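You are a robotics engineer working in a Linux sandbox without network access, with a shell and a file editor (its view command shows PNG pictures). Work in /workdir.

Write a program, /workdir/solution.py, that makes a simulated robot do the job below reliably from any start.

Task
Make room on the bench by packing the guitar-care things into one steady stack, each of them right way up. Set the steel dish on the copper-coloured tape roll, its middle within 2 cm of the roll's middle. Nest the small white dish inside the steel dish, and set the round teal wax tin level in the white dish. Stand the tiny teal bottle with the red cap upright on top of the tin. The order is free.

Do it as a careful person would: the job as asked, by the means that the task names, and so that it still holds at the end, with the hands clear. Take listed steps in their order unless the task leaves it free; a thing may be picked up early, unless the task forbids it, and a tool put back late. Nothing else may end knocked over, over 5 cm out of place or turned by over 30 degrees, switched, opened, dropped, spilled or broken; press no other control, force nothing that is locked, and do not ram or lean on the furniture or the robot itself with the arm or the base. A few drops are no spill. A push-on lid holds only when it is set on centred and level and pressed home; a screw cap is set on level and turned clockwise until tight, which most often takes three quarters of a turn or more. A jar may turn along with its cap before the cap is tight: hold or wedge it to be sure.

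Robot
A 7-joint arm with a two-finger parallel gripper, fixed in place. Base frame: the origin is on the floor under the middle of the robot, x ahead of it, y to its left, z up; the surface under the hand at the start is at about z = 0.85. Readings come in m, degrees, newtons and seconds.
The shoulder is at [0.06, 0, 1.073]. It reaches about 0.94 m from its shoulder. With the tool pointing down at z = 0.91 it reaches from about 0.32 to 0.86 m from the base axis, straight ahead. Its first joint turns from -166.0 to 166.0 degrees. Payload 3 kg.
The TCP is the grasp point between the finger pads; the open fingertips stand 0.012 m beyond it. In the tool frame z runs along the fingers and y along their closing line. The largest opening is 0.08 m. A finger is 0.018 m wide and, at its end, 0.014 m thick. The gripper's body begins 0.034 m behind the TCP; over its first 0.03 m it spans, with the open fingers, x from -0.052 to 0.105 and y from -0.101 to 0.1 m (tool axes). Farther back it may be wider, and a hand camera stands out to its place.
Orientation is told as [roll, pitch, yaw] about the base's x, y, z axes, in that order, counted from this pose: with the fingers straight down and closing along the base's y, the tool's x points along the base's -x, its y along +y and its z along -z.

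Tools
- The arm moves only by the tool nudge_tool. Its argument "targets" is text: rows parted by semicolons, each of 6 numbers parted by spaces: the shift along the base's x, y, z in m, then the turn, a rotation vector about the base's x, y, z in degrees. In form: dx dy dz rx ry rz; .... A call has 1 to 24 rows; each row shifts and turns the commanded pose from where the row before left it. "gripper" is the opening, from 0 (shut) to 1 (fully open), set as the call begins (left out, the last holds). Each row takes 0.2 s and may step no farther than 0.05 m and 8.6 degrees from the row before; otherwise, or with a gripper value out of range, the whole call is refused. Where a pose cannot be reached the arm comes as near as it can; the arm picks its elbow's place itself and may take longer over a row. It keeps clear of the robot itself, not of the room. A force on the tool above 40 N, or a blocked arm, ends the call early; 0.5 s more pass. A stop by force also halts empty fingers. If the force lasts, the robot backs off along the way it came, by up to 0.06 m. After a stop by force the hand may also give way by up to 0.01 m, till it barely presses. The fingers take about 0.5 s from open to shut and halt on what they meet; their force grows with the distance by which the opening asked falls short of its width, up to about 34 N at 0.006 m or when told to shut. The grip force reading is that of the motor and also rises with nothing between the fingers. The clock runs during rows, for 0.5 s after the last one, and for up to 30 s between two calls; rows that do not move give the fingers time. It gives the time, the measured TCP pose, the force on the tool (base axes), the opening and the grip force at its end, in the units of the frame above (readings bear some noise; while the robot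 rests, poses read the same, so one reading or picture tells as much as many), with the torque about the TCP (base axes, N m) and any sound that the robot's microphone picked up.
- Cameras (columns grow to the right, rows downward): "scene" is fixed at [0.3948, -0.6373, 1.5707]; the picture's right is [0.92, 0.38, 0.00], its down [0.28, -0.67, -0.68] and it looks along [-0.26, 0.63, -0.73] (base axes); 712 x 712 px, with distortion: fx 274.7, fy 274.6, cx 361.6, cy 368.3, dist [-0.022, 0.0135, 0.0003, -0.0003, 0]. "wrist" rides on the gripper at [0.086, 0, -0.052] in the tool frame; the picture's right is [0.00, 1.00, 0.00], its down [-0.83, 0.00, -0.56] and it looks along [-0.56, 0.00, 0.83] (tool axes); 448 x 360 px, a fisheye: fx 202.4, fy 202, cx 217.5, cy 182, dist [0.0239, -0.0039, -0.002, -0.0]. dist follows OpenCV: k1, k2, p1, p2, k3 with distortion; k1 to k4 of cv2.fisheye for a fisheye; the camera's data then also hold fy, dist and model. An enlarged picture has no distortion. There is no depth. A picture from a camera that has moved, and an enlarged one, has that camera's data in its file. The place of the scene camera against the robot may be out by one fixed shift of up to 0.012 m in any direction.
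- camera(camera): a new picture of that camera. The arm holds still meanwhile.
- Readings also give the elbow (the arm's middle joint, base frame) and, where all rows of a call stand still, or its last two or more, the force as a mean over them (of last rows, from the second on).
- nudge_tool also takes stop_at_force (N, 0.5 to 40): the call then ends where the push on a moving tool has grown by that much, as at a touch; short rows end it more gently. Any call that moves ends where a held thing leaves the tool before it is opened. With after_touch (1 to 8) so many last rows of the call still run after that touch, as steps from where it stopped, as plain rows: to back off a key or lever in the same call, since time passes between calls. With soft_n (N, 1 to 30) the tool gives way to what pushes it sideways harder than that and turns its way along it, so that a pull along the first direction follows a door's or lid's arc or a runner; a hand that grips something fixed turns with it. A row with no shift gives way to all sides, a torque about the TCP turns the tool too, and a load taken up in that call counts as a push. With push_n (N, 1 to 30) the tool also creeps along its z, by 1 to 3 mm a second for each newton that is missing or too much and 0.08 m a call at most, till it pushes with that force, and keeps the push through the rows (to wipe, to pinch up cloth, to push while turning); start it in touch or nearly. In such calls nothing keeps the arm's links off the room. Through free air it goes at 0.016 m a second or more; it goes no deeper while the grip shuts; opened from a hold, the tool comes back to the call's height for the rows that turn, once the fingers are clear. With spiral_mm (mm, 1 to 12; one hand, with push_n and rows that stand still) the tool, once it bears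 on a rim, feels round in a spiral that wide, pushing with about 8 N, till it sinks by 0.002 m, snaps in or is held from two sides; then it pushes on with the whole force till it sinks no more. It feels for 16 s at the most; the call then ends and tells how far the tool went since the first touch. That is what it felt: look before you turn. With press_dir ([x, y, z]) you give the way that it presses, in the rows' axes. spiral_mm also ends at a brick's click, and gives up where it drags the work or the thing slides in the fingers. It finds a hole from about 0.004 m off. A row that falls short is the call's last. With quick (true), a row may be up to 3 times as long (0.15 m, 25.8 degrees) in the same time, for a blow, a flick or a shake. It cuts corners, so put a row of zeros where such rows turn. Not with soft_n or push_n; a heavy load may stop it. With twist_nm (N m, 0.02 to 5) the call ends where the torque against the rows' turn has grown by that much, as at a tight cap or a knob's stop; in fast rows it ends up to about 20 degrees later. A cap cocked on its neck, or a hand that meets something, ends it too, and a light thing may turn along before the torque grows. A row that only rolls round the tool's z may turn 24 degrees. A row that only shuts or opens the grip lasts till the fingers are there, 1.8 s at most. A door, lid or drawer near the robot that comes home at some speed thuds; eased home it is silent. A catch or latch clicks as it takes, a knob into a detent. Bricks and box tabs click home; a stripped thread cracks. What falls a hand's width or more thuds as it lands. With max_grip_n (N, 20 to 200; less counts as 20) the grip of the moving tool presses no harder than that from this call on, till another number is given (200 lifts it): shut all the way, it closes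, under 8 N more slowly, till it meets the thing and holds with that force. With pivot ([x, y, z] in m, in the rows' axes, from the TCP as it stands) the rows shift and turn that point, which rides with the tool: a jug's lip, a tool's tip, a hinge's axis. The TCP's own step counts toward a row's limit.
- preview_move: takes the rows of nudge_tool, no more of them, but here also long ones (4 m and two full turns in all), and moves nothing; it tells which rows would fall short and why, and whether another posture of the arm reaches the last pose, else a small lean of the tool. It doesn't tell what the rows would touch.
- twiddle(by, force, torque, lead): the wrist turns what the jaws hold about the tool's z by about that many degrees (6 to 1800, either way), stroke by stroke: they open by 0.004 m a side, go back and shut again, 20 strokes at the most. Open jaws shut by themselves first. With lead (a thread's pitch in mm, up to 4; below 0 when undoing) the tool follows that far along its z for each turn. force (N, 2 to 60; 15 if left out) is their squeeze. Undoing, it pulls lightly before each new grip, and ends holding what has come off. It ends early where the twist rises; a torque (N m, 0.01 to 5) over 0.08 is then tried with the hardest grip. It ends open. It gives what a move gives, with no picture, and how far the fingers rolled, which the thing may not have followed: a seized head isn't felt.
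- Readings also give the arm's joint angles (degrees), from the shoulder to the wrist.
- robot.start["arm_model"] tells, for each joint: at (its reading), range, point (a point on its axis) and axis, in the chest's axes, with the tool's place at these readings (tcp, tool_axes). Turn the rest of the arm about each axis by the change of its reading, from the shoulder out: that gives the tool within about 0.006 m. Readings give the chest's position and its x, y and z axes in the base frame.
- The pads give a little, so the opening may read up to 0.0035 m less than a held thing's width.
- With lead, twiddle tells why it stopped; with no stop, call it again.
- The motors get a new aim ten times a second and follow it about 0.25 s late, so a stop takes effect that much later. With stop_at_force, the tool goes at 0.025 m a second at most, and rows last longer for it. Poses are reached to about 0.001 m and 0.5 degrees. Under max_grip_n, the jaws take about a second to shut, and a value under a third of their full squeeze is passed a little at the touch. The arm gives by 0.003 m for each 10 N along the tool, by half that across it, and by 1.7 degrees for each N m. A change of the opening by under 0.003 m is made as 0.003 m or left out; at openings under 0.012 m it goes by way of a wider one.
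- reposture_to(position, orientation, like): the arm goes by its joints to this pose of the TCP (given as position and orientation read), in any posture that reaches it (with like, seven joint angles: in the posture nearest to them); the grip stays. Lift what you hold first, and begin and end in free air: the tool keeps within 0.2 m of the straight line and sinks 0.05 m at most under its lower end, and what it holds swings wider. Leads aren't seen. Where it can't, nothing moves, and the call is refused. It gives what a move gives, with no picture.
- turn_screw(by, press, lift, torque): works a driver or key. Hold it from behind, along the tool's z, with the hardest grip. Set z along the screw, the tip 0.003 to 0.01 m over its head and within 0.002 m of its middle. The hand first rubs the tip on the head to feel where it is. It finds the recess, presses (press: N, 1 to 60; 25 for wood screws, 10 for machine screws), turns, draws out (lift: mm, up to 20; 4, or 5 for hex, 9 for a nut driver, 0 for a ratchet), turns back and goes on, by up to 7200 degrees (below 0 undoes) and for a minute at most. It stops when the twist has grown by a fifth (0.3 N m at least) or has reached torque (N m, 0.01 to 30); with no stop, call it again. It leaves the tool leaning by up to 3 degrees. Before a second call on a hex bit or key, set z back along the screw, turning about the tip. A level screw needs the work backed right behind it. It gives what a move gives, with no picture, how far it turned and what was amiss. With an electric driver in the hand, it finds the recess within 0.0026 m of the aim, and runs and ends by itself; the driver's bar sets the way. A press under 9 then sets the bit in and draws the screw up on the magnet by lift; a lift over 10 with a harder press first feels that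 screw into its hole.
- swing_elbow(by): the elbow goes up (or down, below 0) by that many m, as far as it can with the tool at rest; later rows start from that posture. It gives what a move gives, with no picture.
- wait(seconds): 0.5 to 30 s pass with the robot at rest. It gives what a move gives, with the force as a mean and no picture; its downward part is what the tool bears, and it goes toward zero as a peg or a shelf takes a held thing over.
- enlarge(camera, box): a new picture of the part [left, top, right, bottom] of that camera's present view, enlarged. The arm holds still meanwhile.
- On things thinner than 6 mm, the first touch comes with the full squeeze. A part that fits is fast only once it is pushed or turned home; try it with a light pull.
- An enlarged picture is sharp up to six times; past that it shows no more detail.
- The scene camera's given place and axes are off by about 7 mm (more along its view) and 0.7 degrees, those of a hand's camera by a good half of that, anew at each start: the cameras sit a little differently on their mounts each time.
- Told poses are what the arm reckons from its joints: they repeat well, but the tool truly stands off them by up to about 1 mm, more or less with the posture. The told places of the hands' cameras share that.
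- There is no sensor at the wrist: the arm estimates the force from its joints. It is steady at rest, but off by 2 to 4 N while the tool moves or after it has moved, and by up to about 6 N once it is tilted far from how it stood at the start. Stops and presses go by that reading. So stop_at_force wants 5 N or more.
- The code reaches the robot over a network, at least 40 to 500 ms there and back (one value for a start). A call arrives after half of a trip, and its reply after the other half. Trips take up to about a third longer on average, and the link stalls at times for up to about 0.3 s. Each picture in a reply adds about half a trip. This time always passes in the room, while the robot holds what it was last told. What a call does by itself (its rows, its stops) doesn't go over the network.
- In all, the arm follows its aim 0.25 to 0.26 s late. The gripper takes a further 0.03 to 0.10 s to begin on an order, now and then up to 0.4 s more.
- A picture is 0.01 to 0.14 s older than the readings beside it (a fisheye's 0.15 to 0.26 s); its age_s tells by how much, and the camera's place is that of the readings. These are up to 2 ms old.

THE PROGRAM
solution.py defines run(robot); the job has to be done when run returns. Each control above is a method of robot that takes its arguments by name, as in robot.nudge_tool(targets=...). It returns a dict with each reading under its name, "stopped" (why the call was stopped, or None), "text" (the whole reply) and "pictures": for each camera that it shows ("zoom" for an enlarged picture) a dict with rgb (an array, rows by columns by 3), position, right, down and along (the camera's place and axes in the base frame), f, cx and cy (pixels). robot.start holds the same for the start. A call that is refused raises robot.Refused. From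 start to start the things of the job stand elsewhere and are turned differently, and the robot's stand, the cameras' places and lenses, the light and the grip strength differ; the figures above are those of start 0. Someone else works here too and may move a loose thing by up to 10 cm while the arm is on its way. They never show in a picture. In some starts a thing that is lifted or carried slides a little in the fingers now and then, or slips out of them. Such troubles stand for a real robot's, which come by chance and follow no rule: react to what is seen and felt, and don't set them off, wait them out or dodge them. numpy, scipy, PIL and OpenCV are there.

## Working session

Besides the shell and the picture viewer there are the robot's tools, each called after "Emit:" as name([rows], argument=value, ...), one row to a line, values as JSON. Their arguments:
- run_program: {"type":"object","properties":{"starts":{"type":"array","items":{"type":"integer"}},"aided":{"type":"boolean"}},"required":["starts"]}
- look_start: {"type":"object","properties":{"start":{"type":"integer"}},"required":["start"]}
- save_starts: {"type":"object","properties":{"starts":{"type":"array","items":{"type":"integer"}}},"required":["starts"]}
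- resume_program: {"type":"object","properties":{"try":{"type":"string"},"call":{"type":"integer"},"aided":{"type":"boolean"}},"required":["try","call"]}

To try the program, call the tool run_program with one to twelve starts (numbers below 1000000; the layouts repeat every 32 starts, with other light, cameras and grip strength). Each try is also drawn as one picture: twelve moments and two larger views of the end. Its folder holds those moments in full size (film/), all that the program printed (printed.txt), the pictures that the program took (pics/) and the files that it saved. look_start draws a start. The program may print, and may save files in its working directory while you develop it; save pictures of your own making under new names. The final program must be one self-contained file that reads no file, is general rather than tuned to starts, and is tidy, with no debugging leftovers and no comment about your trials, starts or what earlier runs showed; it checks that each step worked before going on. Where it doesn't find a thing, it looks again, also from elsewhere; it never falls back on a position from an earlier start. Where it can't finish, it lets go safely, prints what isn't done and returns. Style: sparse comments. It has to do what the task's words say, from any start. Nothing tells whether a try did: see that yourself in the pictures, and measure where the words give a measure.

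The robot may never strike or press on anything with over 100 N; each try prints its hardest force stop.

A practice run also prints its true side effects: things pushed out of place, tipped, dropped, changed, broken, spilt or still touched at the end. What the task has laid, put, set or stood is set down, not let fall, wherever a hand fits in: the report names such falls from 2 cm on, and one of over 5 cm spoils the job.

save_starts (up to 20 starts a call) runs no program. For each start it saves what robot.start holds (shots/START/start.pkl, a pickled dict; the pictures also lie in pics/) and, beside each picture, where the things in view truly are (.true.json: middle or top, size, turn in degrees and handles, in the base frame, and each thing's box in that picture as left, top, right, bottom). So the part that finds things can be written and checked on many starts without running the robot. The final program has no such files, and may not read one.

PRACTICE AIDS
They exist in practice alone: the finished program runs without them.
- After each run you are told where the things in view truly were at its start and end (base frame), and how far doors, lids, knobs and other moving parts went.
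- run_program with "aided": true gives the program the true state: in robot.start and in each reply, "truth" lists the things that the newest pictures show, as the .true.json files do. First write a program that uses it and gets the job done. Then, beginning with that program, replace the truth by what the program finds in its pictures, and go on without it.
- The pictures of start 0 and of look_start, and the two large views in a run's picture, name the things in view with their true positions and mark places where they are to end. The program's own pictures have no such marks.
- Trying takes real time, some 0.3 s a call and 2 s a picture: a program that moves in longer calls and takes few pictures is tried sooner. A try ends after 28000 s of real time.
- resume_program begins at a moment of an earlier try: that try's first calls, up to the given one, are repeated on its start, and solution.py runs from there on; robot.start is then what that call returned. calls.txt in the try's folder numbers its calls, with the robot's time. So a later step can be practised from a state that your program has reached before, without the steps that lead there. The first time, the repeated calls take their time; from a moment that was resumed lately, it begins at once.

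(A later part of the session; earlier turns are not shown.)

View /workdir/v/w0.png

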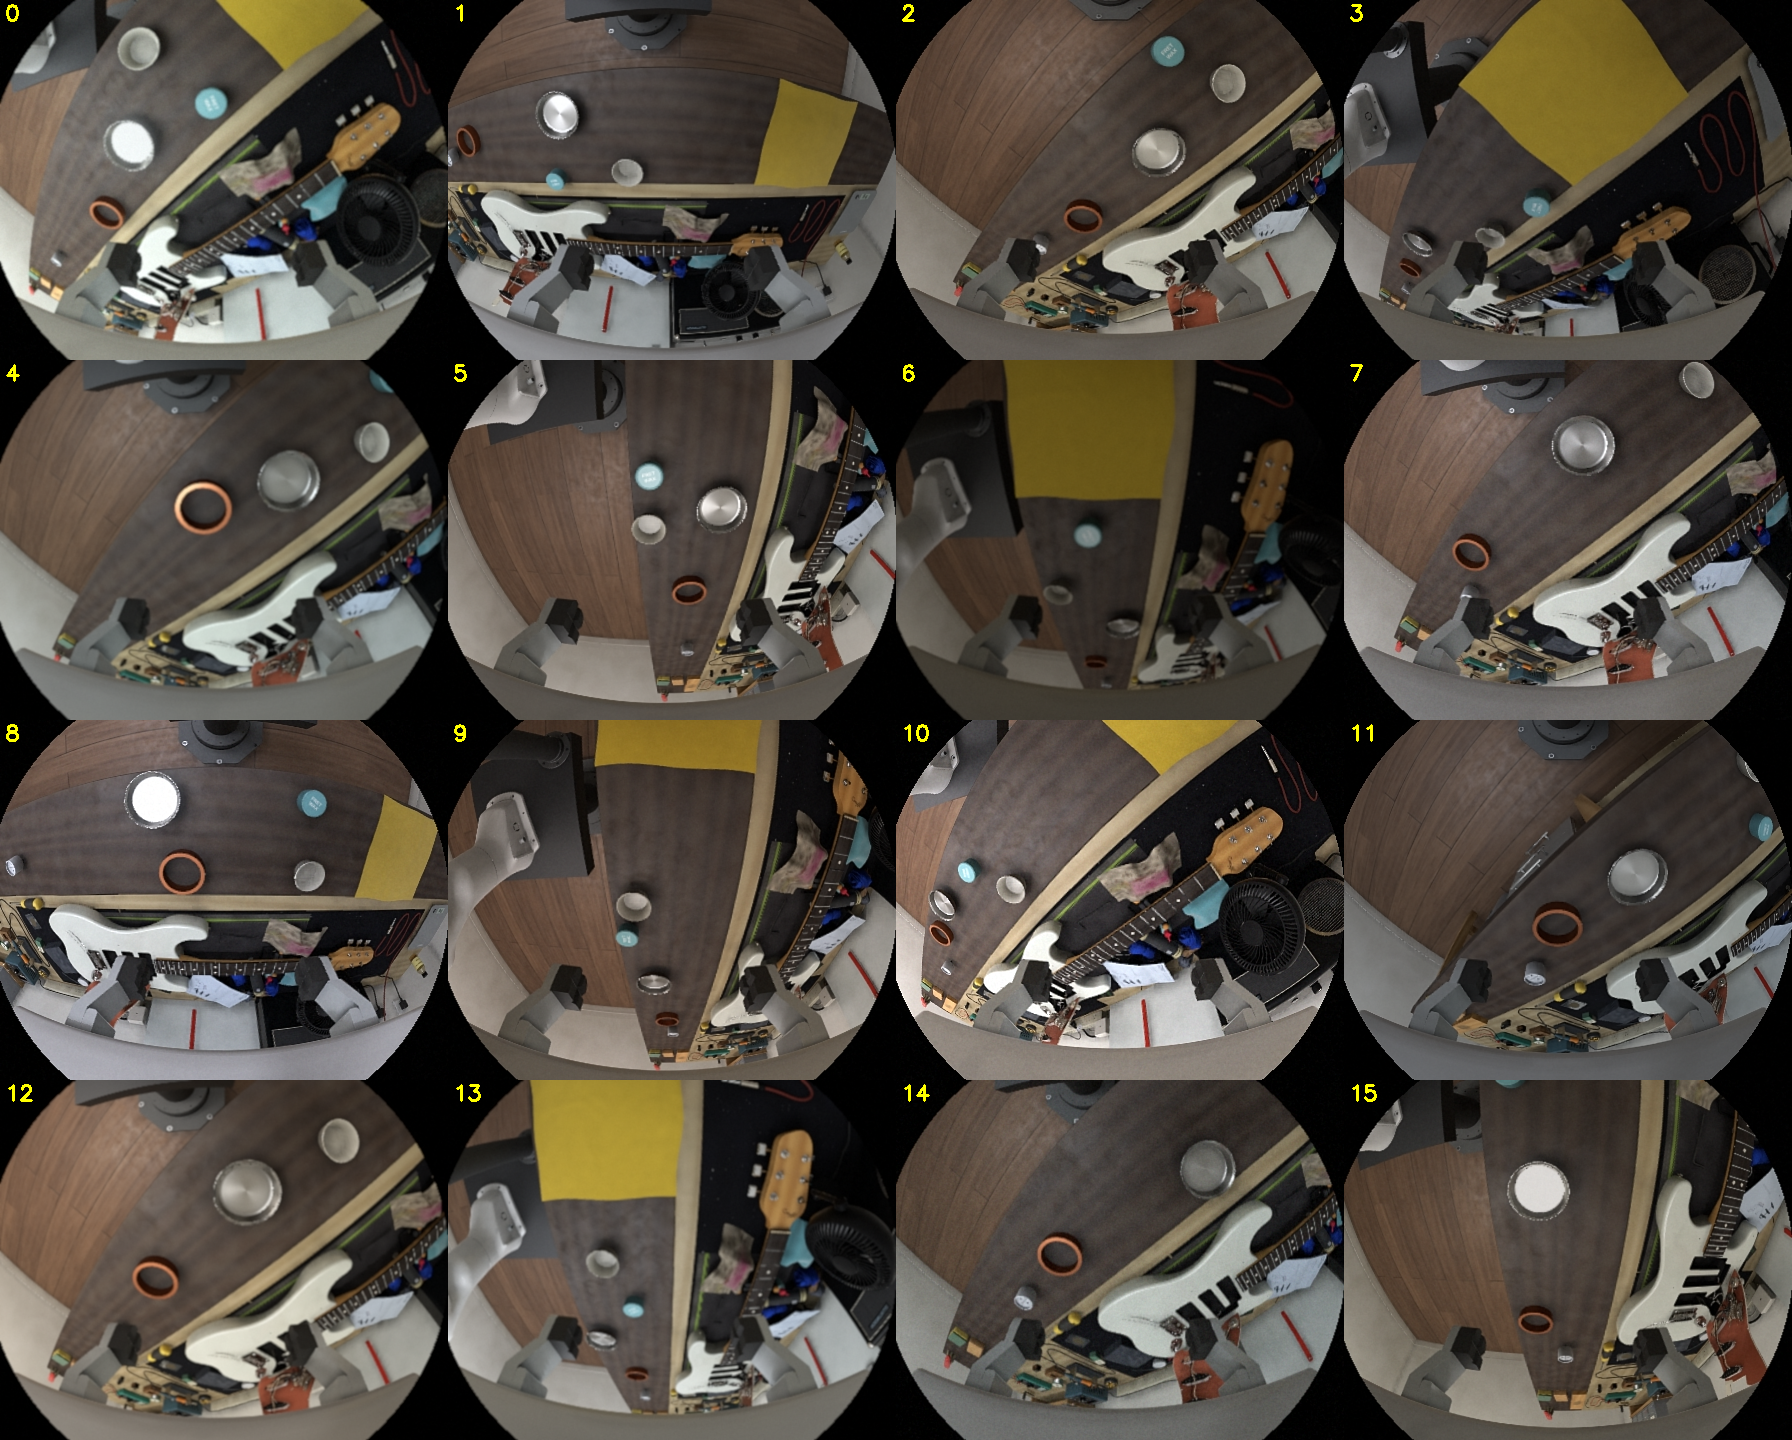

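View /workdir/v/s0.png

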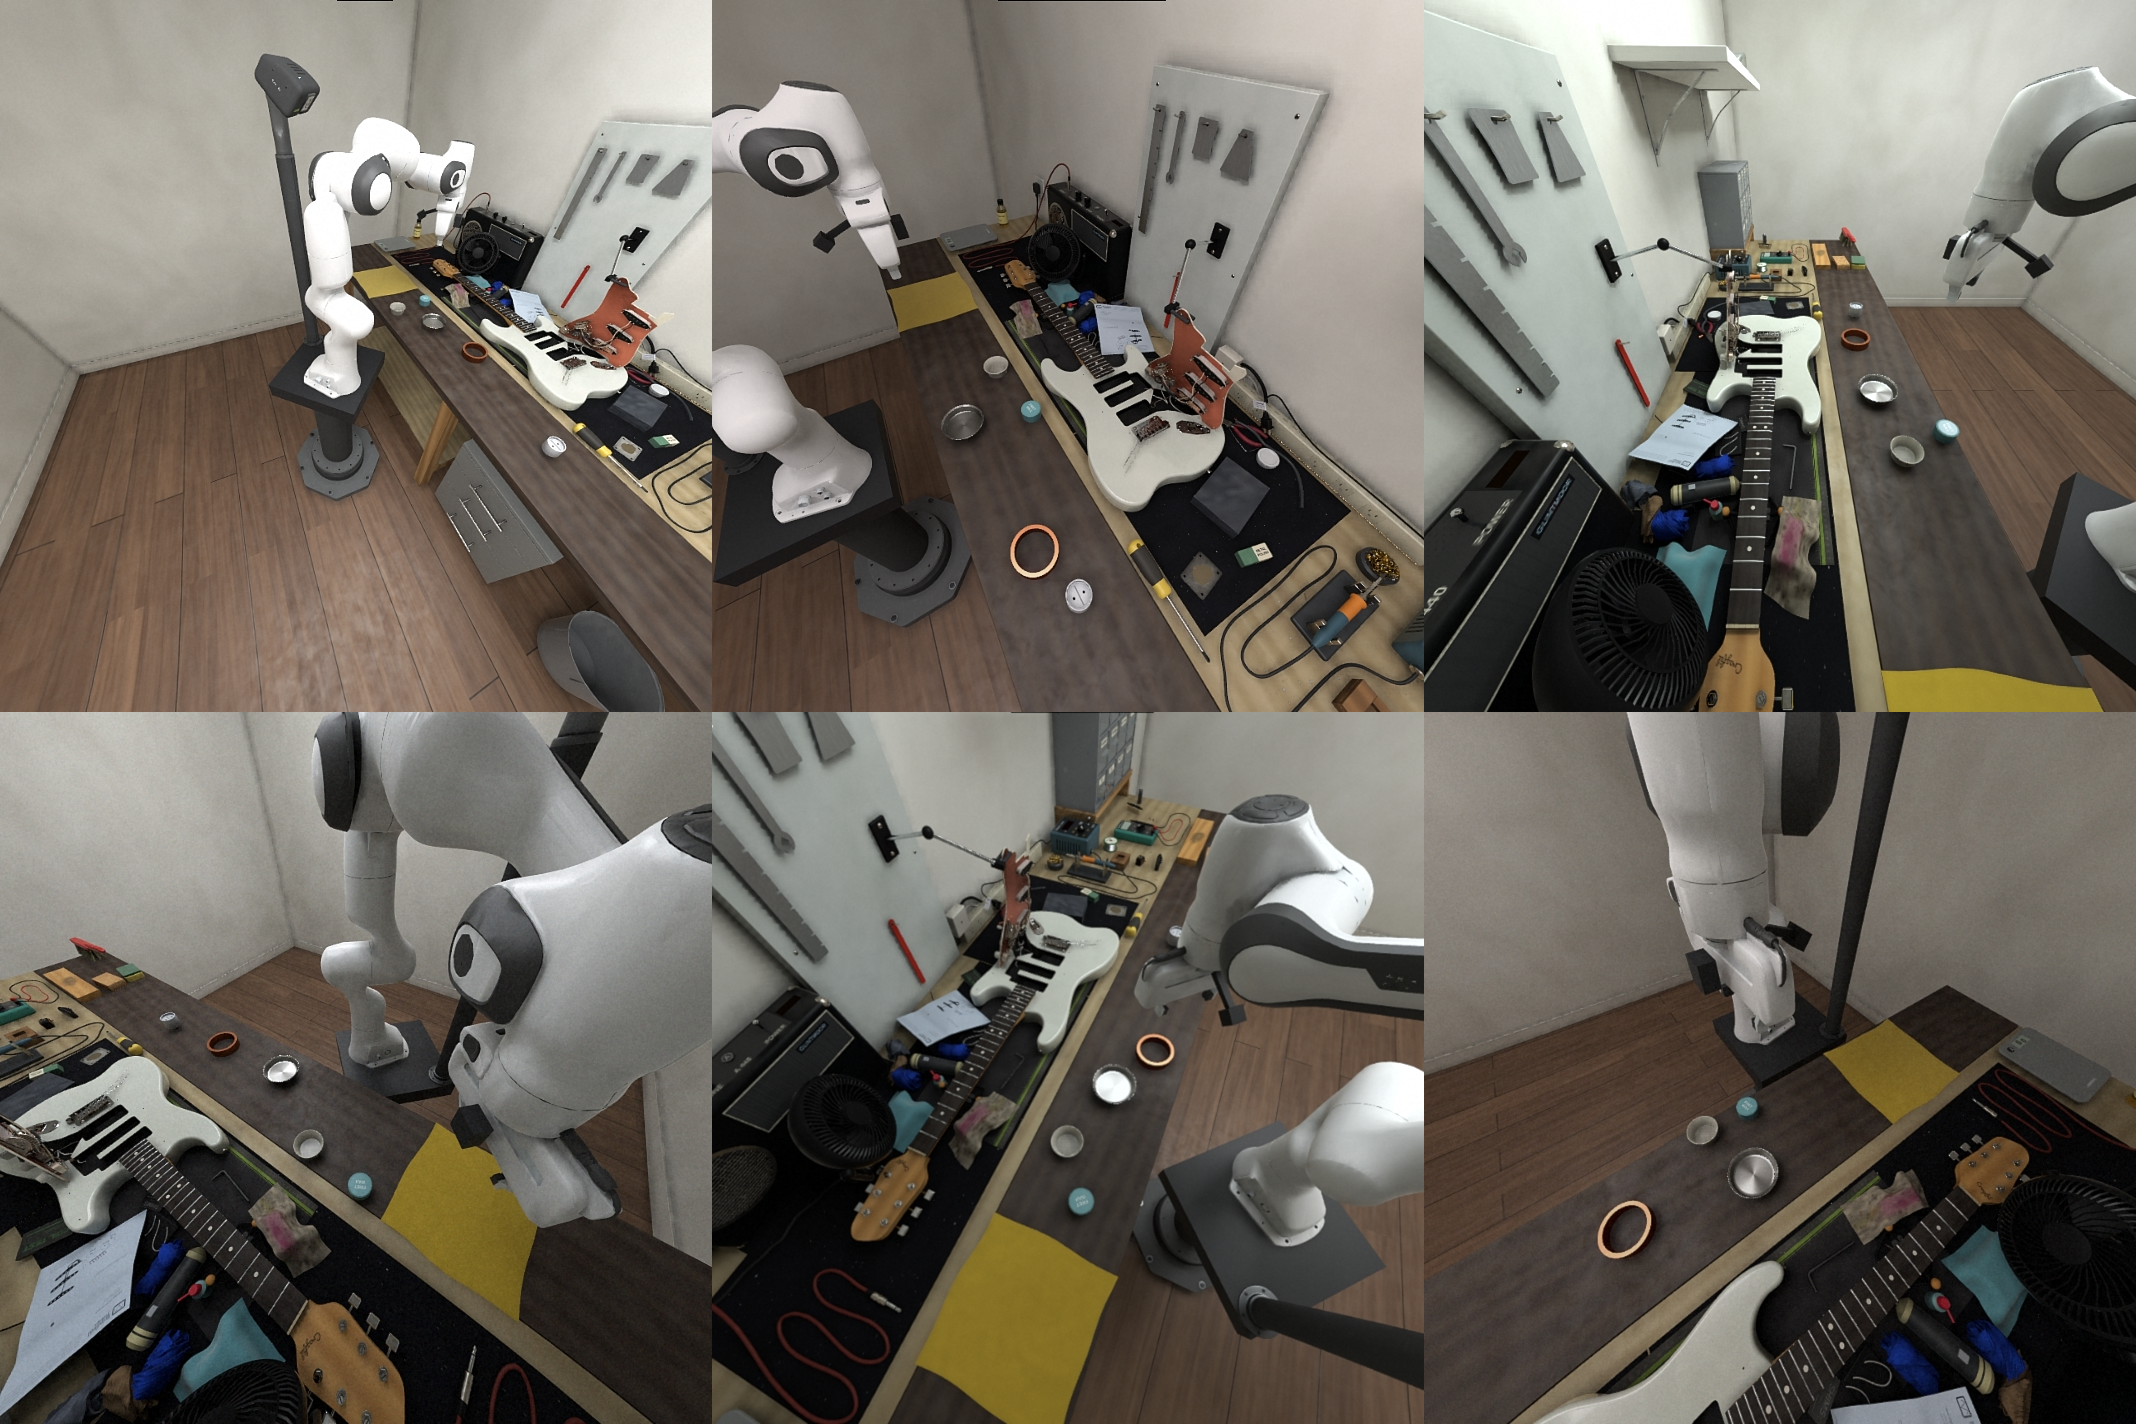

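```bash
cd /workdir; cat > bench.py <<'E'
import pickle,json,numpy as np
def truth(i):
    T={}
    for c in ['scene','wrist']:
        for t in json.load(open(f'shots/{i}/pics/000_{c}.true.json'))['things']:
            T[t['name']]=t
    return T
if __name__=='__main__':
    A={}
    for i in range(32):
        T=truth(i)
        if 'small oil bottle' not in T: continue
        b=T['small oil bottle']; yaw=b['yaw']; c=np.array(b['centre'])
        a=np.radians(yaw); R=np.array([[np.cos(a),np.sin(a),0],[-np.sin(a),np.cos(a),0],[0,0,1]])
        o=R@(np.array([0.06,0,0])-c)
        s=pickle.load(open(f'shots/{i}/start.pkl','rb'))
        cam=R@(s['pictures']['scene']['position']-c)
        print(i,yaw,'shoulder',np.round(o[:2],3),'d',round(np.hypot(*o[:2]),3),'cam',np.round(cam,2), [ (np.round((R@(np.array(T[n]['centre'])-c))[:2],2).tolist(), round(np.hypot(T[n]['centre'][0]-0.06,T[n]['centre'][1]),2).item()) for n in ['roll of copper tape','steel parts dish','small oil dish','wax tin']])
        for n,t in T.items():
            p=R@(np.array(t['centre'])-c); p[2]=t['centre'][2]
            A.setdefault(n,[]).append((p,t,yaw))
    for n,l in A.items():
        P=np.array([x[0] for x in l]); t=l[0][1]
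        print(n,len(l),np.round(P.mean(0),3),np.round(P.std(0),3),t.get('size'),t.get('foot_top_z'),t.get('top_z'),t.get('yaw',0)-l[0][2],t.get('tilt'))
E
python3 bench.py
```

```text
0 -45.0 shoulder [ 0.134 -0.776] d 0.788 cam [ 0.82 -0.99  0.69] [([0.29, -0.31], 0.49), ([0.09, -0.36], 0.42), ([-0.06, -0.44], 0.38), ([-0.07, -0.3], 0.52)]
1 -90.0 shoulder [ 0.142 -0.759] d 0.772 cam [ 0.78 -0.41  0.69] [([0.59, -0.4], 0.57), ([0.25, -0.44], 0.34), ([0.11, -0.3], 0.46), ([0.29, -0.28], 0.51)]
2 -45.0 shoulder [-0.016 -0.826] d 0.826 cam [-0.22 -0.13  0.53] [([0.54, -0.34], 0.73), ([0.3, -0.36], 0.57), ([0.13, -0.38], 0.47), ([0.18, -0.49], 0.39)]
3 -45.0 shoulder [ 0.134 -0.727] d 0.739 cam [-0.21 -0.16  0.53] [([0.47, -0.4], 0.47), ([0.23, -0.42], 0.32), ([0.02, -0.29], 0.45), ([-0.13, -0.28], 0.52)]
4 -45.0 shoulder [ 0.134 -0.776] d 0.788 cam [-0.22 -0.43  0.69] [([0.28, -0.43], 0.38), ([0.15, -0.37], 0.41), ([-0.01, -0.33], 0.47), ([-0.11, -0.4], 0.45)]
5 0.0 shoulder [-0.148 -0.819] d 0.832 cam [ 0.19 -0.18  0.53] [([0.37, -0.39], 0.68), ([0.13, -0.34], 0.56), ([0.17, -0.48], 0.47), ([0.06, -0.48], 0.4)]
6 0.0 shoulder [-0.148 -0.819] d 0.832 cam [ 0.19 -0.17  0.69] [([0.46, -0.41], 0.73), ([0.17, -0.31], 0.6), ([0.03, -0.46], 0.4), ([-0.14, -0.38], 0.44)]
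7 -45.0 shoulder [ 0.235 -0.776] d 0.811 cam [-0.22 -0.32  0.53] [([0.57, -0.43], 0.48), ([0.24, -0.42], 0.35), ([-0.0, -0.39], 0.45), ([-0.11, -0.45], 0.47)]
8 -90.0 shoulder [ 0.142 -0.759] d 0.772 cam [-0.49 -0.76  0.54] [([0.22, -0.31], 0.45), ([0.26, -0.46], 0.32), ([-0.04, -0.32], 0.48), ([-0.02, -0.46], 0.34)]
9 0.0 shoulder [-0.048 -0.819] d 0.82 cam [ 0.29 -0.18  0.53] [([0.6, -0.39], 0.78), ([0.32, -0.43], 0.54), ([0.06, -0.46], 0.37), ([0.14, -0.48], 0.38)]
10 -45.0 shoulder [ 0.134 -0.727] d 0.739 cam [-0.08 -0.04  0.53] [([0.53, -0.44], 0.49), ([0.37, -0.46], 0.36), ([0.17, -0.31], 0.42), ([0.21, -0.42], 0.31)]
12 -45.0 shoulder [ 0.185 -0.777] d 0.799 cam [-0.27 -0.32  0.53] [([0.48, -0.4], 0.48), ([0.24, -0.4], 0.38), ([0.08, -0.37], 0.42), ([-0.13, -0.36], 0.53)]
13 0.0 shoulder [-0.098 -0.769] d 0.775 cam [ 0.24 -0.12  0.69] [([0.47, -0.39], 0.69), ([0.22, -0.46], 0.44), ([-0.07, -0.4], 0.37), ([0.07, -0.35], 0.45)]
14 -45.0 shoulder [ 0.235 -0.727] d 0.764 cam [-0.22 -0.27  0.53] [([0.55, -0.37], 0.47), ([0.24, -0.31], 0.42), ([-0.11, -0.4], 0.48), ([-0.06, -0.28], 0.53)]
15 0.0 shoulder [ 0.002 -0.869] d 0.869 cam [ 0.34 -1.5   0.7 ] [([0.55, -0.45], 0.69), ([0.21, -0.42], 0.5), ([-0.05, -0.34], 0.53), ([0.01, -0.46], 0.41)]
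16 0.0 shoulder [-0.198 -0.769] d 0.794 cam [ 0.14 -0.13  0.53] [([0.46, -0.42], 0.74), ([0.3, -0.4], 0.62), ([-0.04, -0.45], 0.36), ([-0.05, -0.35], 0.44)]
17 0.0 shoulder [-0.098 -0.769] d 0.775 cam [-0.1  -0.13  0.53] [([0.44, -0.44], 0.63), ([0.25, -0.41], 0.5), ([-0.02, -0.48], 0.3), ([0.11, -0.49], 0.35)]
18 -45.0 shoulder [ 0.235 -0.727] d 0.764 cam [ 0.02 -0.04  0.53] [([0.55, -0.39], 0.46), ([0.21, -0.36], 0.36), ([-0.03, -0.44], 0.39), ([-0.08, -0.3], 0.53)]
19 0.0 shoulder [-0.048 -0.819] d 0.82 cam [ 0.12 -0.32  0.69] [([0.58, -0.41], 0.76), ([0.45, -0.31], 0.71), ([0.13, -0.47], 0.39), ([-0.01, -0.32], 0.5)]
20 -135.0 shoulder [ 0.1   -0.726] d 0.733 cam [ 0.31 -0.04  0.53] [([0.32, -0.43], 0.37), ([0.14, -0.46], 0.26), ([0.07, -0.31], 0.42), ([-0.02, -0.43], 0.32)]
21 0.0 shoulder [-0.098 -0.769] d 0.775 cam [ 0.24 -0.13  0.69] [([0.43, -0.33], 0.68), ([0.2, -0.41], 0.47), ([-0.06, -0.38], 0.39), ([0.03, -0.32], 0.47)]
22 -45.0 shoulder [ 0.185 -0.776] d 0.798 cam [-0.27 -0.32  0.53] [([0.32, -0.4], 0.39), ([0.18, -0.35], 0.43), ([-0.03, -0.31], 0.51), ([-0.05, -0.48], 0.37)]
23 -45.0 shoulder [ 0.185 -0.777] d 0.799 cam [-0.17 -0.43  0.53] [([0.55, -0.37], 0.54), ([0.17, -0.43], 0.35), ([-0.11, -0.38], 0.5), ([0.03, -0.35], 0.45)]
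24 0.0 shoulder [-0.198 -0.769] d 0.794 cam [ 0.14 -0.12  0.69] [([0.51, -0.47], 0.77), ([0.34, -0.37], 0.67), ([0.05, -0.31], 0.53), ([0.1, -0.42], 0.46)]
25 -45.0 shoulder [ 0.134 -0.727] d 0.739 cam [-0.08 -0.03  0.69] [([0.35, -0.34], 0.44), ([0.18, -0.4], 0.33), ([-0.09, -0.47], 0.34), ([0.01, -0.34], 0.41)]
26 -45.0 shoulder [ 0.185 -0.726] d 0.749 cam [-0.03 -0.03  0.53] [([0.5, -0.4], 0.46), ([0.21, -0.41], 0.32), ([0.02, -0.47], 0.3), ([-0.0, -0.35], 0.42)]
27 -45.0 shoulder [ 0.235 -0.776] d 0.811 cam [ 0.02 -0.09  0.69] [([0.53, -0.41], 0.47), ([0.29, -0.45], 0.33), ([0.02, -0.34], 0.49), ([0.16, -0.47], 0.31)]
28 -45.0 shoulder [ 0.185 -0.777] d 0.799 cam [-0.27 -0.32  0.69] [([0.41, -0.39], 0.45), ([0.25, -0.31], 0.48), ([0.0, -0.34], 0.48), ([-0.08, -0.3], 0.55)]
29 -90.0 shoulder [ 0.142 -0.659] d 0.674 cam [-0.34 -0.32  0.53] [([0.51, -0.44], 0.43), ([0.32, -0.32], 0.38), ([-0.03, -0.4], 0.31), ([-0.04, -0.31], 0.39)]
30 -45.0 shoulder [ 0.185 -0.726] d 0.749 cam [-0.04 -0.26  0.53] [([0.58, -0.44], 0.49), ([0.39, -0.36], 0.41), ([0.24, -0.32], 0.41), ([0.16, -0.35], 0.38)]
31 -45.0 shoulder [ 0.235 -0.776] d 0.811 cam [-0.22 -0.32  0.69] [([0.47, -0.42], 0.43), ([0.23, -0.39], 0.39), ([0.1, -0.33], 0.47), ([-0.13, -0.42], 0.51)]
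steel parts dish 31 [ 0.243 -0.391  0.865] [0.078 0.049 0.   ] [0.1, 0.098, 0.03] [0.85, 0.88] None -19.0 0
roll of copper tape 31 [ 0.467 -0.399  0.862] [0.101 0.039 0.   ] [0.09, 0.09, 0.025] [0.85, 0.875] None 22.0 0
small oil dish 31 [ 0.021 -0.383  0.864] [0.086 0.063 0.   ] [0.068, 0.066, 0.029] [0.85, 0.879] None -89.0 0
wax tin 31 [ 0.011 -0.383  0.865] [0.111 0.071 0.   ] [0.048, 0.048, 0.03] [0.85, 0.88] None 68.0 0
small oil bottle 31 [0.    0.    0.878] [0. 0. 0.] [0.023, 0.023, 0.046] [0.855, 0.901] None 0.0 0
stained rag 18 [-0.054 -0.141  0.88 ] [0. 0. 0.] None None 0.908 45.0 None
low e tuning key 11 [-0.22  -0.127  0.884] [0. 0. 0.] None None None 45.0 None
neck rest 10 [-0.01  -0.069  0.877] [0. 0. 0.] [0.089, 0.109, 0.049] [0.853, 0.901] None 0.0 0
a string tuning key 8 [-0.256 -0.123  0.884] [0. 0. 0.] None None None 45.0 None
truss rod wrench 16 [ 0.098 -0.133  0.858] [0. 0. 0.] [0.103, 0.032, 0.008] [0.854, 0.862] None 0.0 0
fan rotor 6 [-0.174  0.044  0.985] [0. 0. 0.] None None None 45.0 None
fan head 6 [-0.175  0.045  0.985] [0. 0. 0.] None None None 45.0 None
d string tuning key 8 [-0.292 -0.12   0.884] [0. 0. 0.] None None None 45.0 None
black bench mat 6 [-0.092 -0.037  0.851] [0. 0. 0.] [0.972, 0.351, 0.003] [0.85, 0.853] None 0.0 0
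yellow duster 8 [-0.326 -0.377  0.851] [0. 0. 0.] None None 0.852 45.0 None
cordless rotary tool 3 [0.034 0.027 0.881] [0. 0. 0.] [0.033, 0.033, 0.114] [0.855, 0.908] None 196.0 80
guitar lead plug, guitar end 4 [-0.403 -0.147  0.859] [0.    0.001 0.   ] [0.012, 0.012, 0.073] [0.853, 0.865] None 0.0 90
g string tuning key 4 [-0.292 -0.018  0.884] [0. 0. 0.] None None None 45.0 None
b string tuning key 3 [-0.256 -0.015  0.884] [0. 0. 0.] None None None 45.0 None
high e tuning key 2 [-0.22  -0.011  0.884] [0. 0. 0.] None None None 45.0 None
grey ruled work mat 10 [ 0.242 -0.084  0.854] [0.    0.001 0.   ] [0.64, 0.24, 0.002] [0.853, 0.855] None 0.0 0
electric guitar 8 [ 0.151 -0.067  0.885] [0.    0.001 0.   ] [0.974, 0.329, 0.06] [0.855, 0.915] None 0.0 0
neck screw 1 [-0.001 -0.089  0.858] [0. 0. 0.] [0.008, 0.007, 0.02] [0.852, 0.864] None 31.0 85
felt polishing wheel 4 [ 0.057 -0.052  0.867] [0. 0. 0.] None None None 45.0 None
rotary tool switch 3 [0.029 0.045 0.903] [0. 0. 0.] None None None 45.0 None
white plug adapter 4 [ 0.692 -0.369  0.875] [0.    0.001 0.   ] [0.045, 0.045, 0.05] [0.85, 0.9] None 0.0 0
loaded pickguard 4 [0.469 0.017 1.034] [0. 0. 0.] [0.232, 0.273, 0.041] [0.896, 1.172] None 6.0 97
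shim packet 2 [ 0.208 -0.024  0.858] [0. 0. 0.] [0.05, 0.024, 0.006] [0.855, 0.861] None 20.0 0
low e string end 1 [ 0.518 -0.13   0.905] [0. 0. 0.] None None 0.911 135.0 None
a string end 1 [ 0.519 -0.127  0.905] [0. 0. 0.] None None 0.911 135.0 None
d string end 1 [ 0.52  -0.127  0.906] [0. 0. 0.] None None 0.911 135.0 None
g string end 1 [ 0.527 -0.122  0.907] [0. 0. 0.] None None 0.912 135.0 None
b string end 1 [ 0.528 -0.12   0.907] [0. 0. 0.] None None 0.912 135.0 None
white wire offcut 2 [0.135 0.001 0.865] [0. 0. 0.] None None 0.865 45.0 None
long blue microfibre cloth 2 [0.086 0.021 0.869] [0.    0.001 0.   ] None None 0.887 45.0 None
black key case 1 [0.146 0.004 0.859] [0. 0. 0.] [0.058, 0.06, 0.009] [0.855, 0.864] None 8.0 0
bass knob 1 [0.369 0.042 0.929] [0. 0. 0.] None None None 45.0 None
```

Emit:
look_start(start=2)

```text
clock: 0.0
position: [0.542, 0.02, 1.1547]
orientation: [0.0, 0.1, 0.0]
contact_force: [0.0, 0.0, 0.0]
wrist_torque: [0.0, 0.0, 0.0]
opening: 0.0801
grip_force: 0.1
joint angles: [2.2, -13.9, 0.2, 121.6, 0.1, 72.4, 2.3]
elbow: [0.0642, -0.0, 1.4]
chest position: [-0.0002, -0.0, 1.073]
chest axes: [[1.0, 0.0, 0.0], [0.0, 1.0, 0.0], [0.0, 0.0, 1.0]]
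pictures: runs/003_start2/pics/000_scene.png, runs/003_start2/pics/000_wrist.png
```

View /workdir/runs/003_start2/pics/000_scene.png

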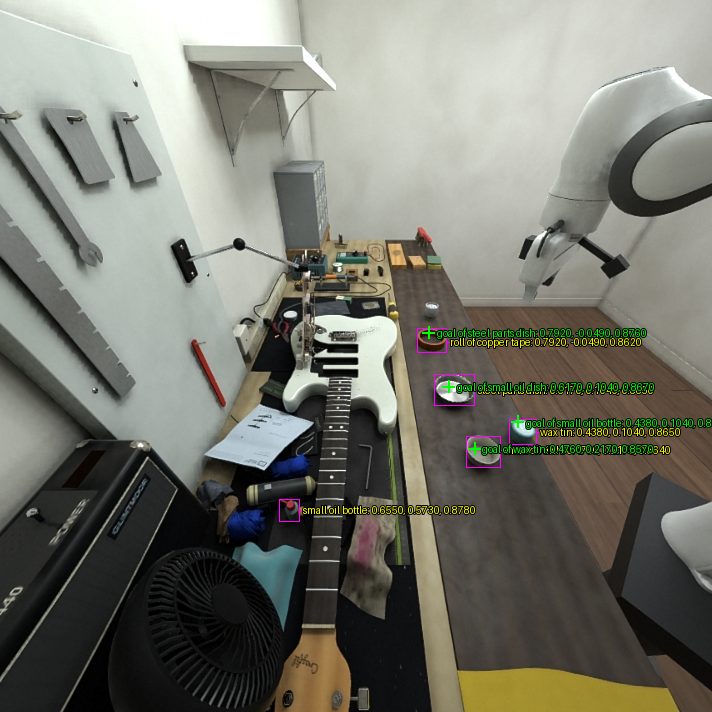

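```bash
cd /workdir; python3 -c "
import cv2,numpy as np,json
from bench import truth
ims=[]
for i in [2,3,5,9,10,16,17,18,20,25,26,27]:
    im=cv2.imread(f'shots/{i}/pics/000_scene.png')
    t=[t for t in json.load(open(f'shots/{i}/pics/000_scene.true.json'))['things'] if t['name']=='small oil bottle']
    if not t: print(i,'no'); ims.append(np.zeros((480,480,3),np.uint8)); continue
    b=t[0]['box']; cx,cy=(b[0]+b[2])//2,(b[1]+b[3])//2
    c=cv2.getRectSubPix(im,(120,120),(float(cx),float(cy)))
    ims.append(cv2.resize(c,None,fx=4,fy=4,interpolation=cv2.INTER_CUBIC))
cv2.imwrite('v/b.png',np.vstack([np.hstack(ims[4*r:4*r+4]) for r in range(3)]))
"
```

```text
(no output)
```

View /workdir/v/b.png

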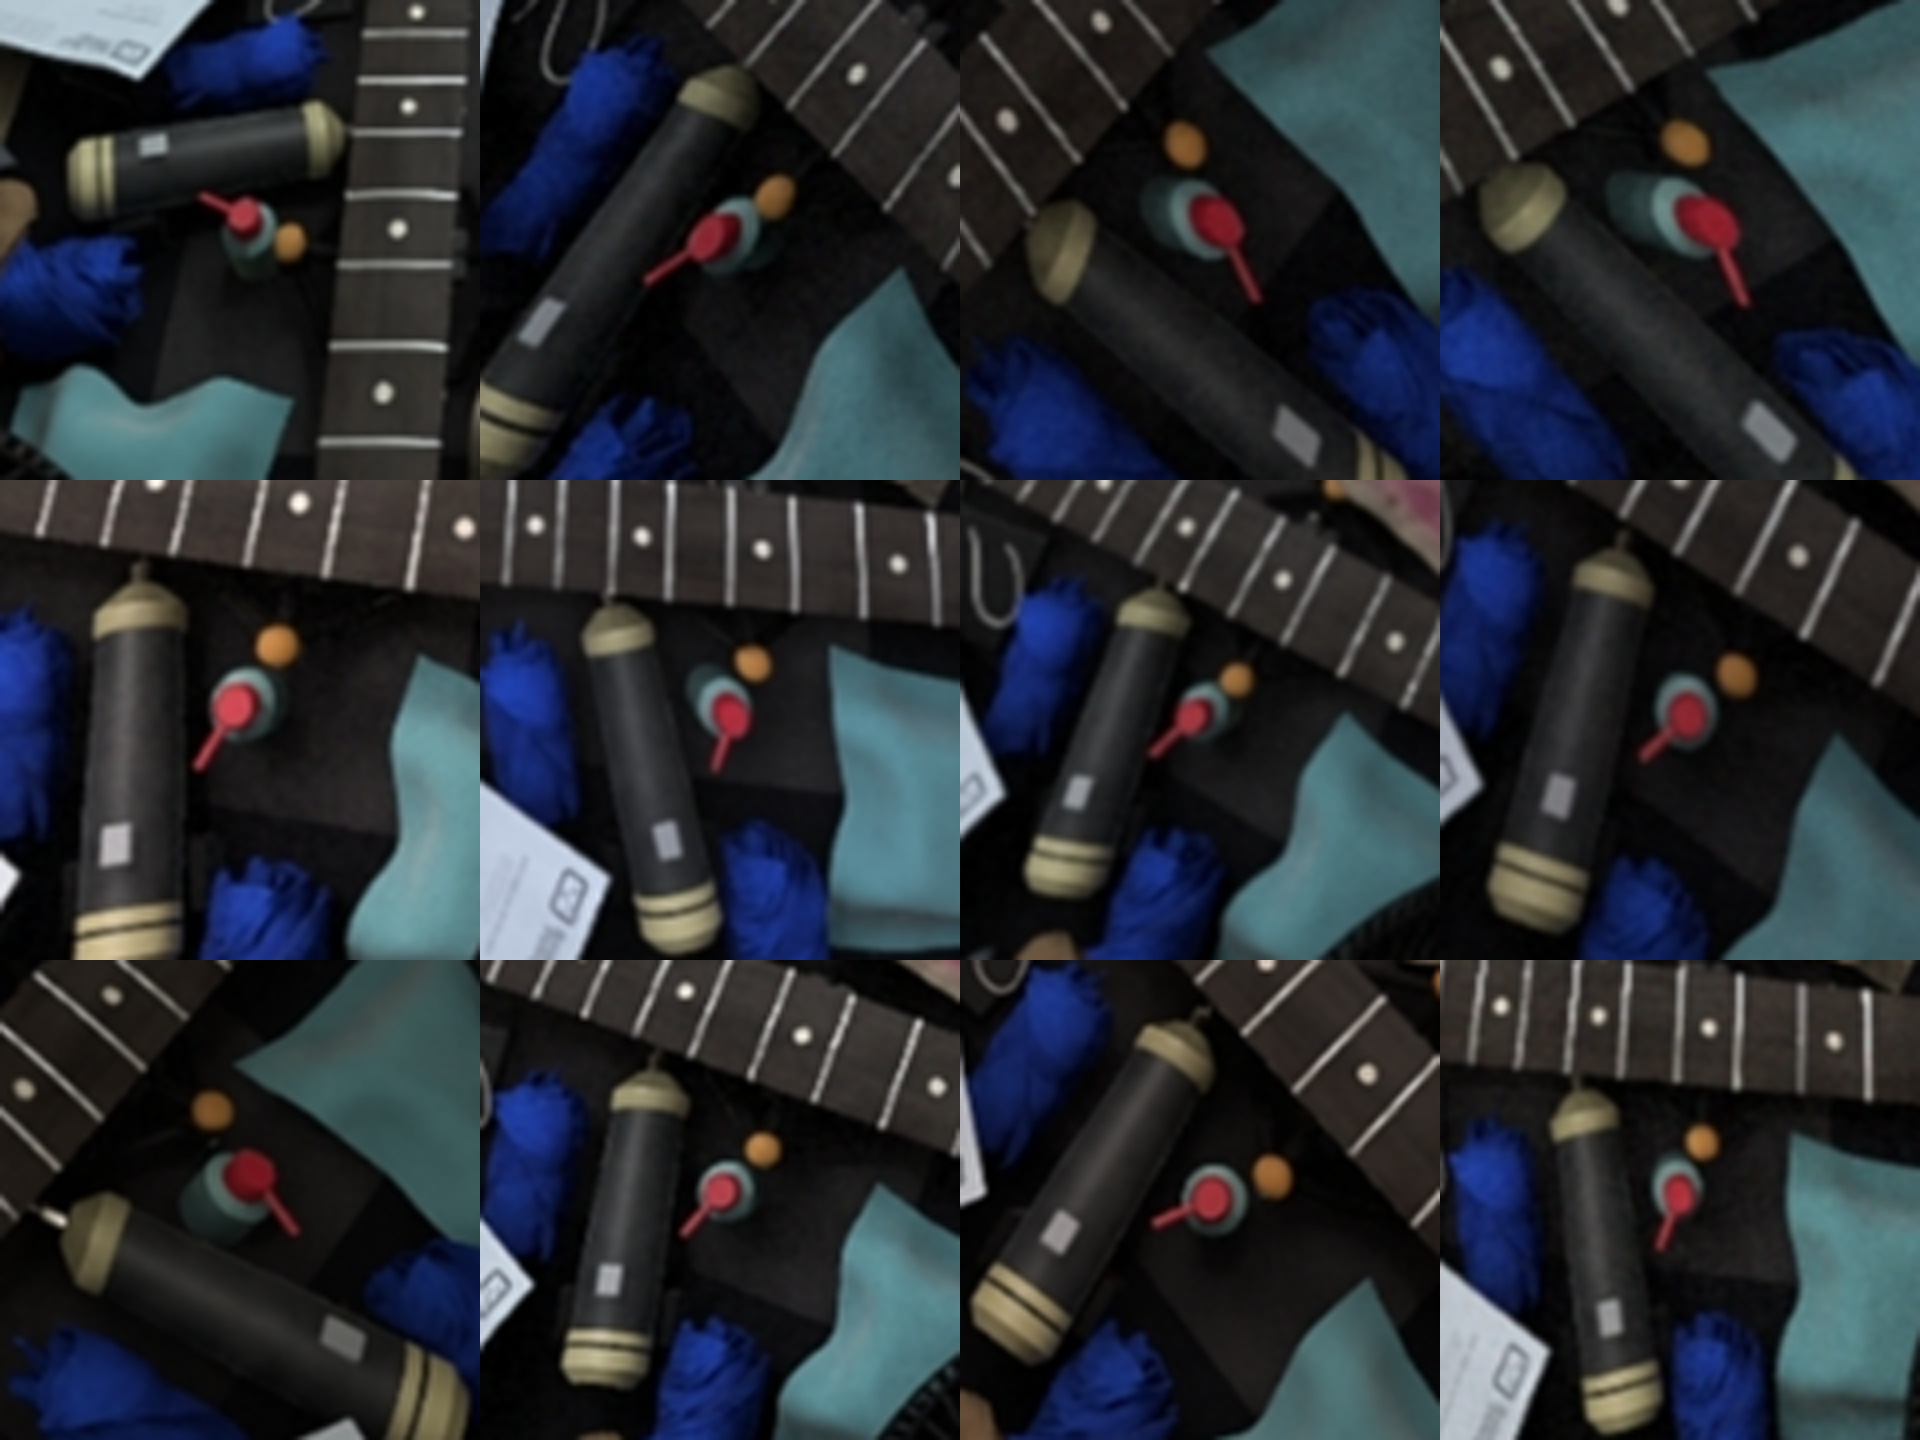

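```bash
cd /workdir; cat > base.py <<'E'
import numpy as np, cv2, pickle
from scipy.spatial.transform import Rotation as Rot
DOWN = np.diag([-1.0, 1.0, -1.0])
def Rz(a): return Rot.from_euler('z', a, degrees=True).as_matrix()
def Ry(a): return Rot.from_euler('y', a, degrees=True).as_matrix()
def Rx(a): return Rot.from_euler('x', a, degrees=True).as_matrix()
def pose(r):
    return np.array(r['position']), Rot.from_euler('xyz', r['orientation'], degrees=True).as_matrix() @ DOWN
def rows_to(p0,R0,p1,R1,step=0.045,turn=8.0):
    rv=Rot.from_matrix(R1@R0.T).as_rotvec(degrees=True)
    n=max(1,int(np.ceil(max(np.linalg.norm(p1-p0)/step,np.linalg.norm(rv)/turn))))
    return [np.r_[(p1-p0)/n,rv/n]]*n
def txt(rows): return '; '.join(' '.join('%.5f'%v for v in r) for r in rows)
def project(pic,P):
    P=np.atleast_2d(P)-pic['position']
    c=P@np.array([pic['right'],pic['down'],pic['along']]).T
    f=np.array([pic['f'],pic.get('fy',pic['f'])]); c0=np.array([pic['cx'],pic['cy']])
    if pic.get('model')=='fisheye':
        r=np.hypot(c[:,0],c[:,1]); th=np.arctan2(r,c[:,2]); k=pic['dist']
        td=th*(1+k[0]*th**2+k[1]*th**4+k[2]*th**6+k[3]*th**8)
        return c[:,:2]*(td/np.maximum(r,1e-9))[:,None]*f+c0
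    x=c[:,:2]/c[:,2:]
    if pic.get('dist') is not None:
        k1,k2,p1,p2,k3=pic['dist']; r2=(x**2).sum(1)
        g=1+k1*r2+k2*r2**2+k3*r2**3
        x=np.c_[x[:,0]*g+2*p1*x[:,0]*x[:,1]+p2*(r2+2*x[:,0]**2), x[:,1]*g+p1*(r2+2*x[:,1]**2)+2*p2*x[:,0]*x[:,1]]
    return x*f+c0
class A:
    def __init__(s,robot):
        s.robot=robot; s.r=robot.start; s.log=[]
    def go(s,p,R,step=0.045,**k):
        p0,R0=pose(s.r); rows=rows_to(p0,R0,np.array(p,float),R,step)
        while rows:
            s.r=s.robot.nudge_tool(targets=txt(rows[:24]),**k); rows=rows[24:]
            if s.r['stopped']: print('stopped',s.r['stopped']); break
        p1,R1=pose(s.r)
        print('go',np.round(p,4),'err',np.round((p1-p)*1000,1),np.round(Rot.from_matrix(R1@R.T).as_rotvec(degrees=True),2),s.r['joint angles'],s.r['contact_force'],s.r['opening'],s.r['clock'])
        return s.r
    def pic(s,cam,tag):
        r=s.robot.camera(camera=cam); p=r['pictures'][cam]; s.log.append((tag,p,{k:v for k,v in s.r.items() if k!='pictures'},r.get('truth'))); return p
    def zoom(s,cam,ref,P,half,tag):
        u=project(ref,P)[0]
        box=[int(u[0]-half),int(u[1]-half),int(u[0]+half),int(u[1]+half)]
        try: r=s.robot.enlarge(camera=cam,box=box)
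        except s.robot.Refused as e: print('refused',tag,box,e); return
        p=r['pictures']['zoom']; s.log.append((tag,p,{k:v for k,v in s.r.items() if k!='pictures'},r.get('truth'))); return r
    def save(s): pickle.dump(s.log,open('log.pkl','wb'))
E
cat base.py > solution.py; cat >> solution.py <<'E'
def run(robot):
    a=A(robot)
    T={t['name']:t for t in robot.start['truth']}
    sc=robot.start['pictures']['scene']
    names=['roll of copper tape','steel parts dish','small oil dish','wax tin','small oil bottle']
    for n in names:
        r=a.zoom('scene',sc,np.array(T[n]['centre']),30,'scene '+n)
    print(r['text']); print({k:v for k,v in r['pictures']['zoom'].items() if k!='rgb'}, r['pictures']['zoom']['rgb'].shape, r.keys())
    first=True
    for n in ['wax tin','small oil dish','steel parts dish','roll of copper tape']:
        c=np.array(T[n]['centre']); az=np.degrees(np.arctan2(c[1],c[0]-0.06))
        R=Rz(az)@DOWN
        for off,z in [(0.06,1.0),(-0.08,0.93)]:
            p=np.r_[c[:2]+off*np.array([np.cos(np.radians(az)),np.sin(np.radians(az))]),z]
            a.go(np.r_[p[:2],1.0],R)
            r=a.go(p,R)
            if first: print(r['text'],r.keys(),r['pictures'].keys())
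            w=a.pic('wrist','wrist '+n)
            rr=a.zoom('wrist',w,c,75 if 'tin' not in n else 50,'zoom '+n)
            if first and rr: print(rr['text']); print({k:v for k,v in rr['pictures']['zoom'].items() if k!='rgb'}, rr['pictures']['zoom']['rgb'].shape)
            first=False
            a.go(np.r_[p[:2],1.0],R)
    c=np.array(T['small oil bottle']['centre']); az=np.degrees(np.arctan2(c[1],c[0]-0.06)); d=np.array([np.cos(np.radians(az)),np.sin(np.radians(az)),0])
    for back,z,tilt in [(0.12,1.05,0),(0.06,1.0,10),(0.03,0.96,15)]:
        p=c-back*d; p[2]=z
        if back==0.12: a.go(np.r_[pose(a.r)[0][:2],1.1],pose(a.r)[1]); a.go(np.array([0.55,0.25,1.1]),Rz(az)@DOWN)
        a.go(p,Rz(az)@Ry(-tilt)@DOWN)
        w=a.pic('wrist','wrist bottle'); a.zoom('wrist',w,c,60,'zoom bottle')
    a.pic('scene','scene end')
    a.save()
E
```

```text
(no output)
```

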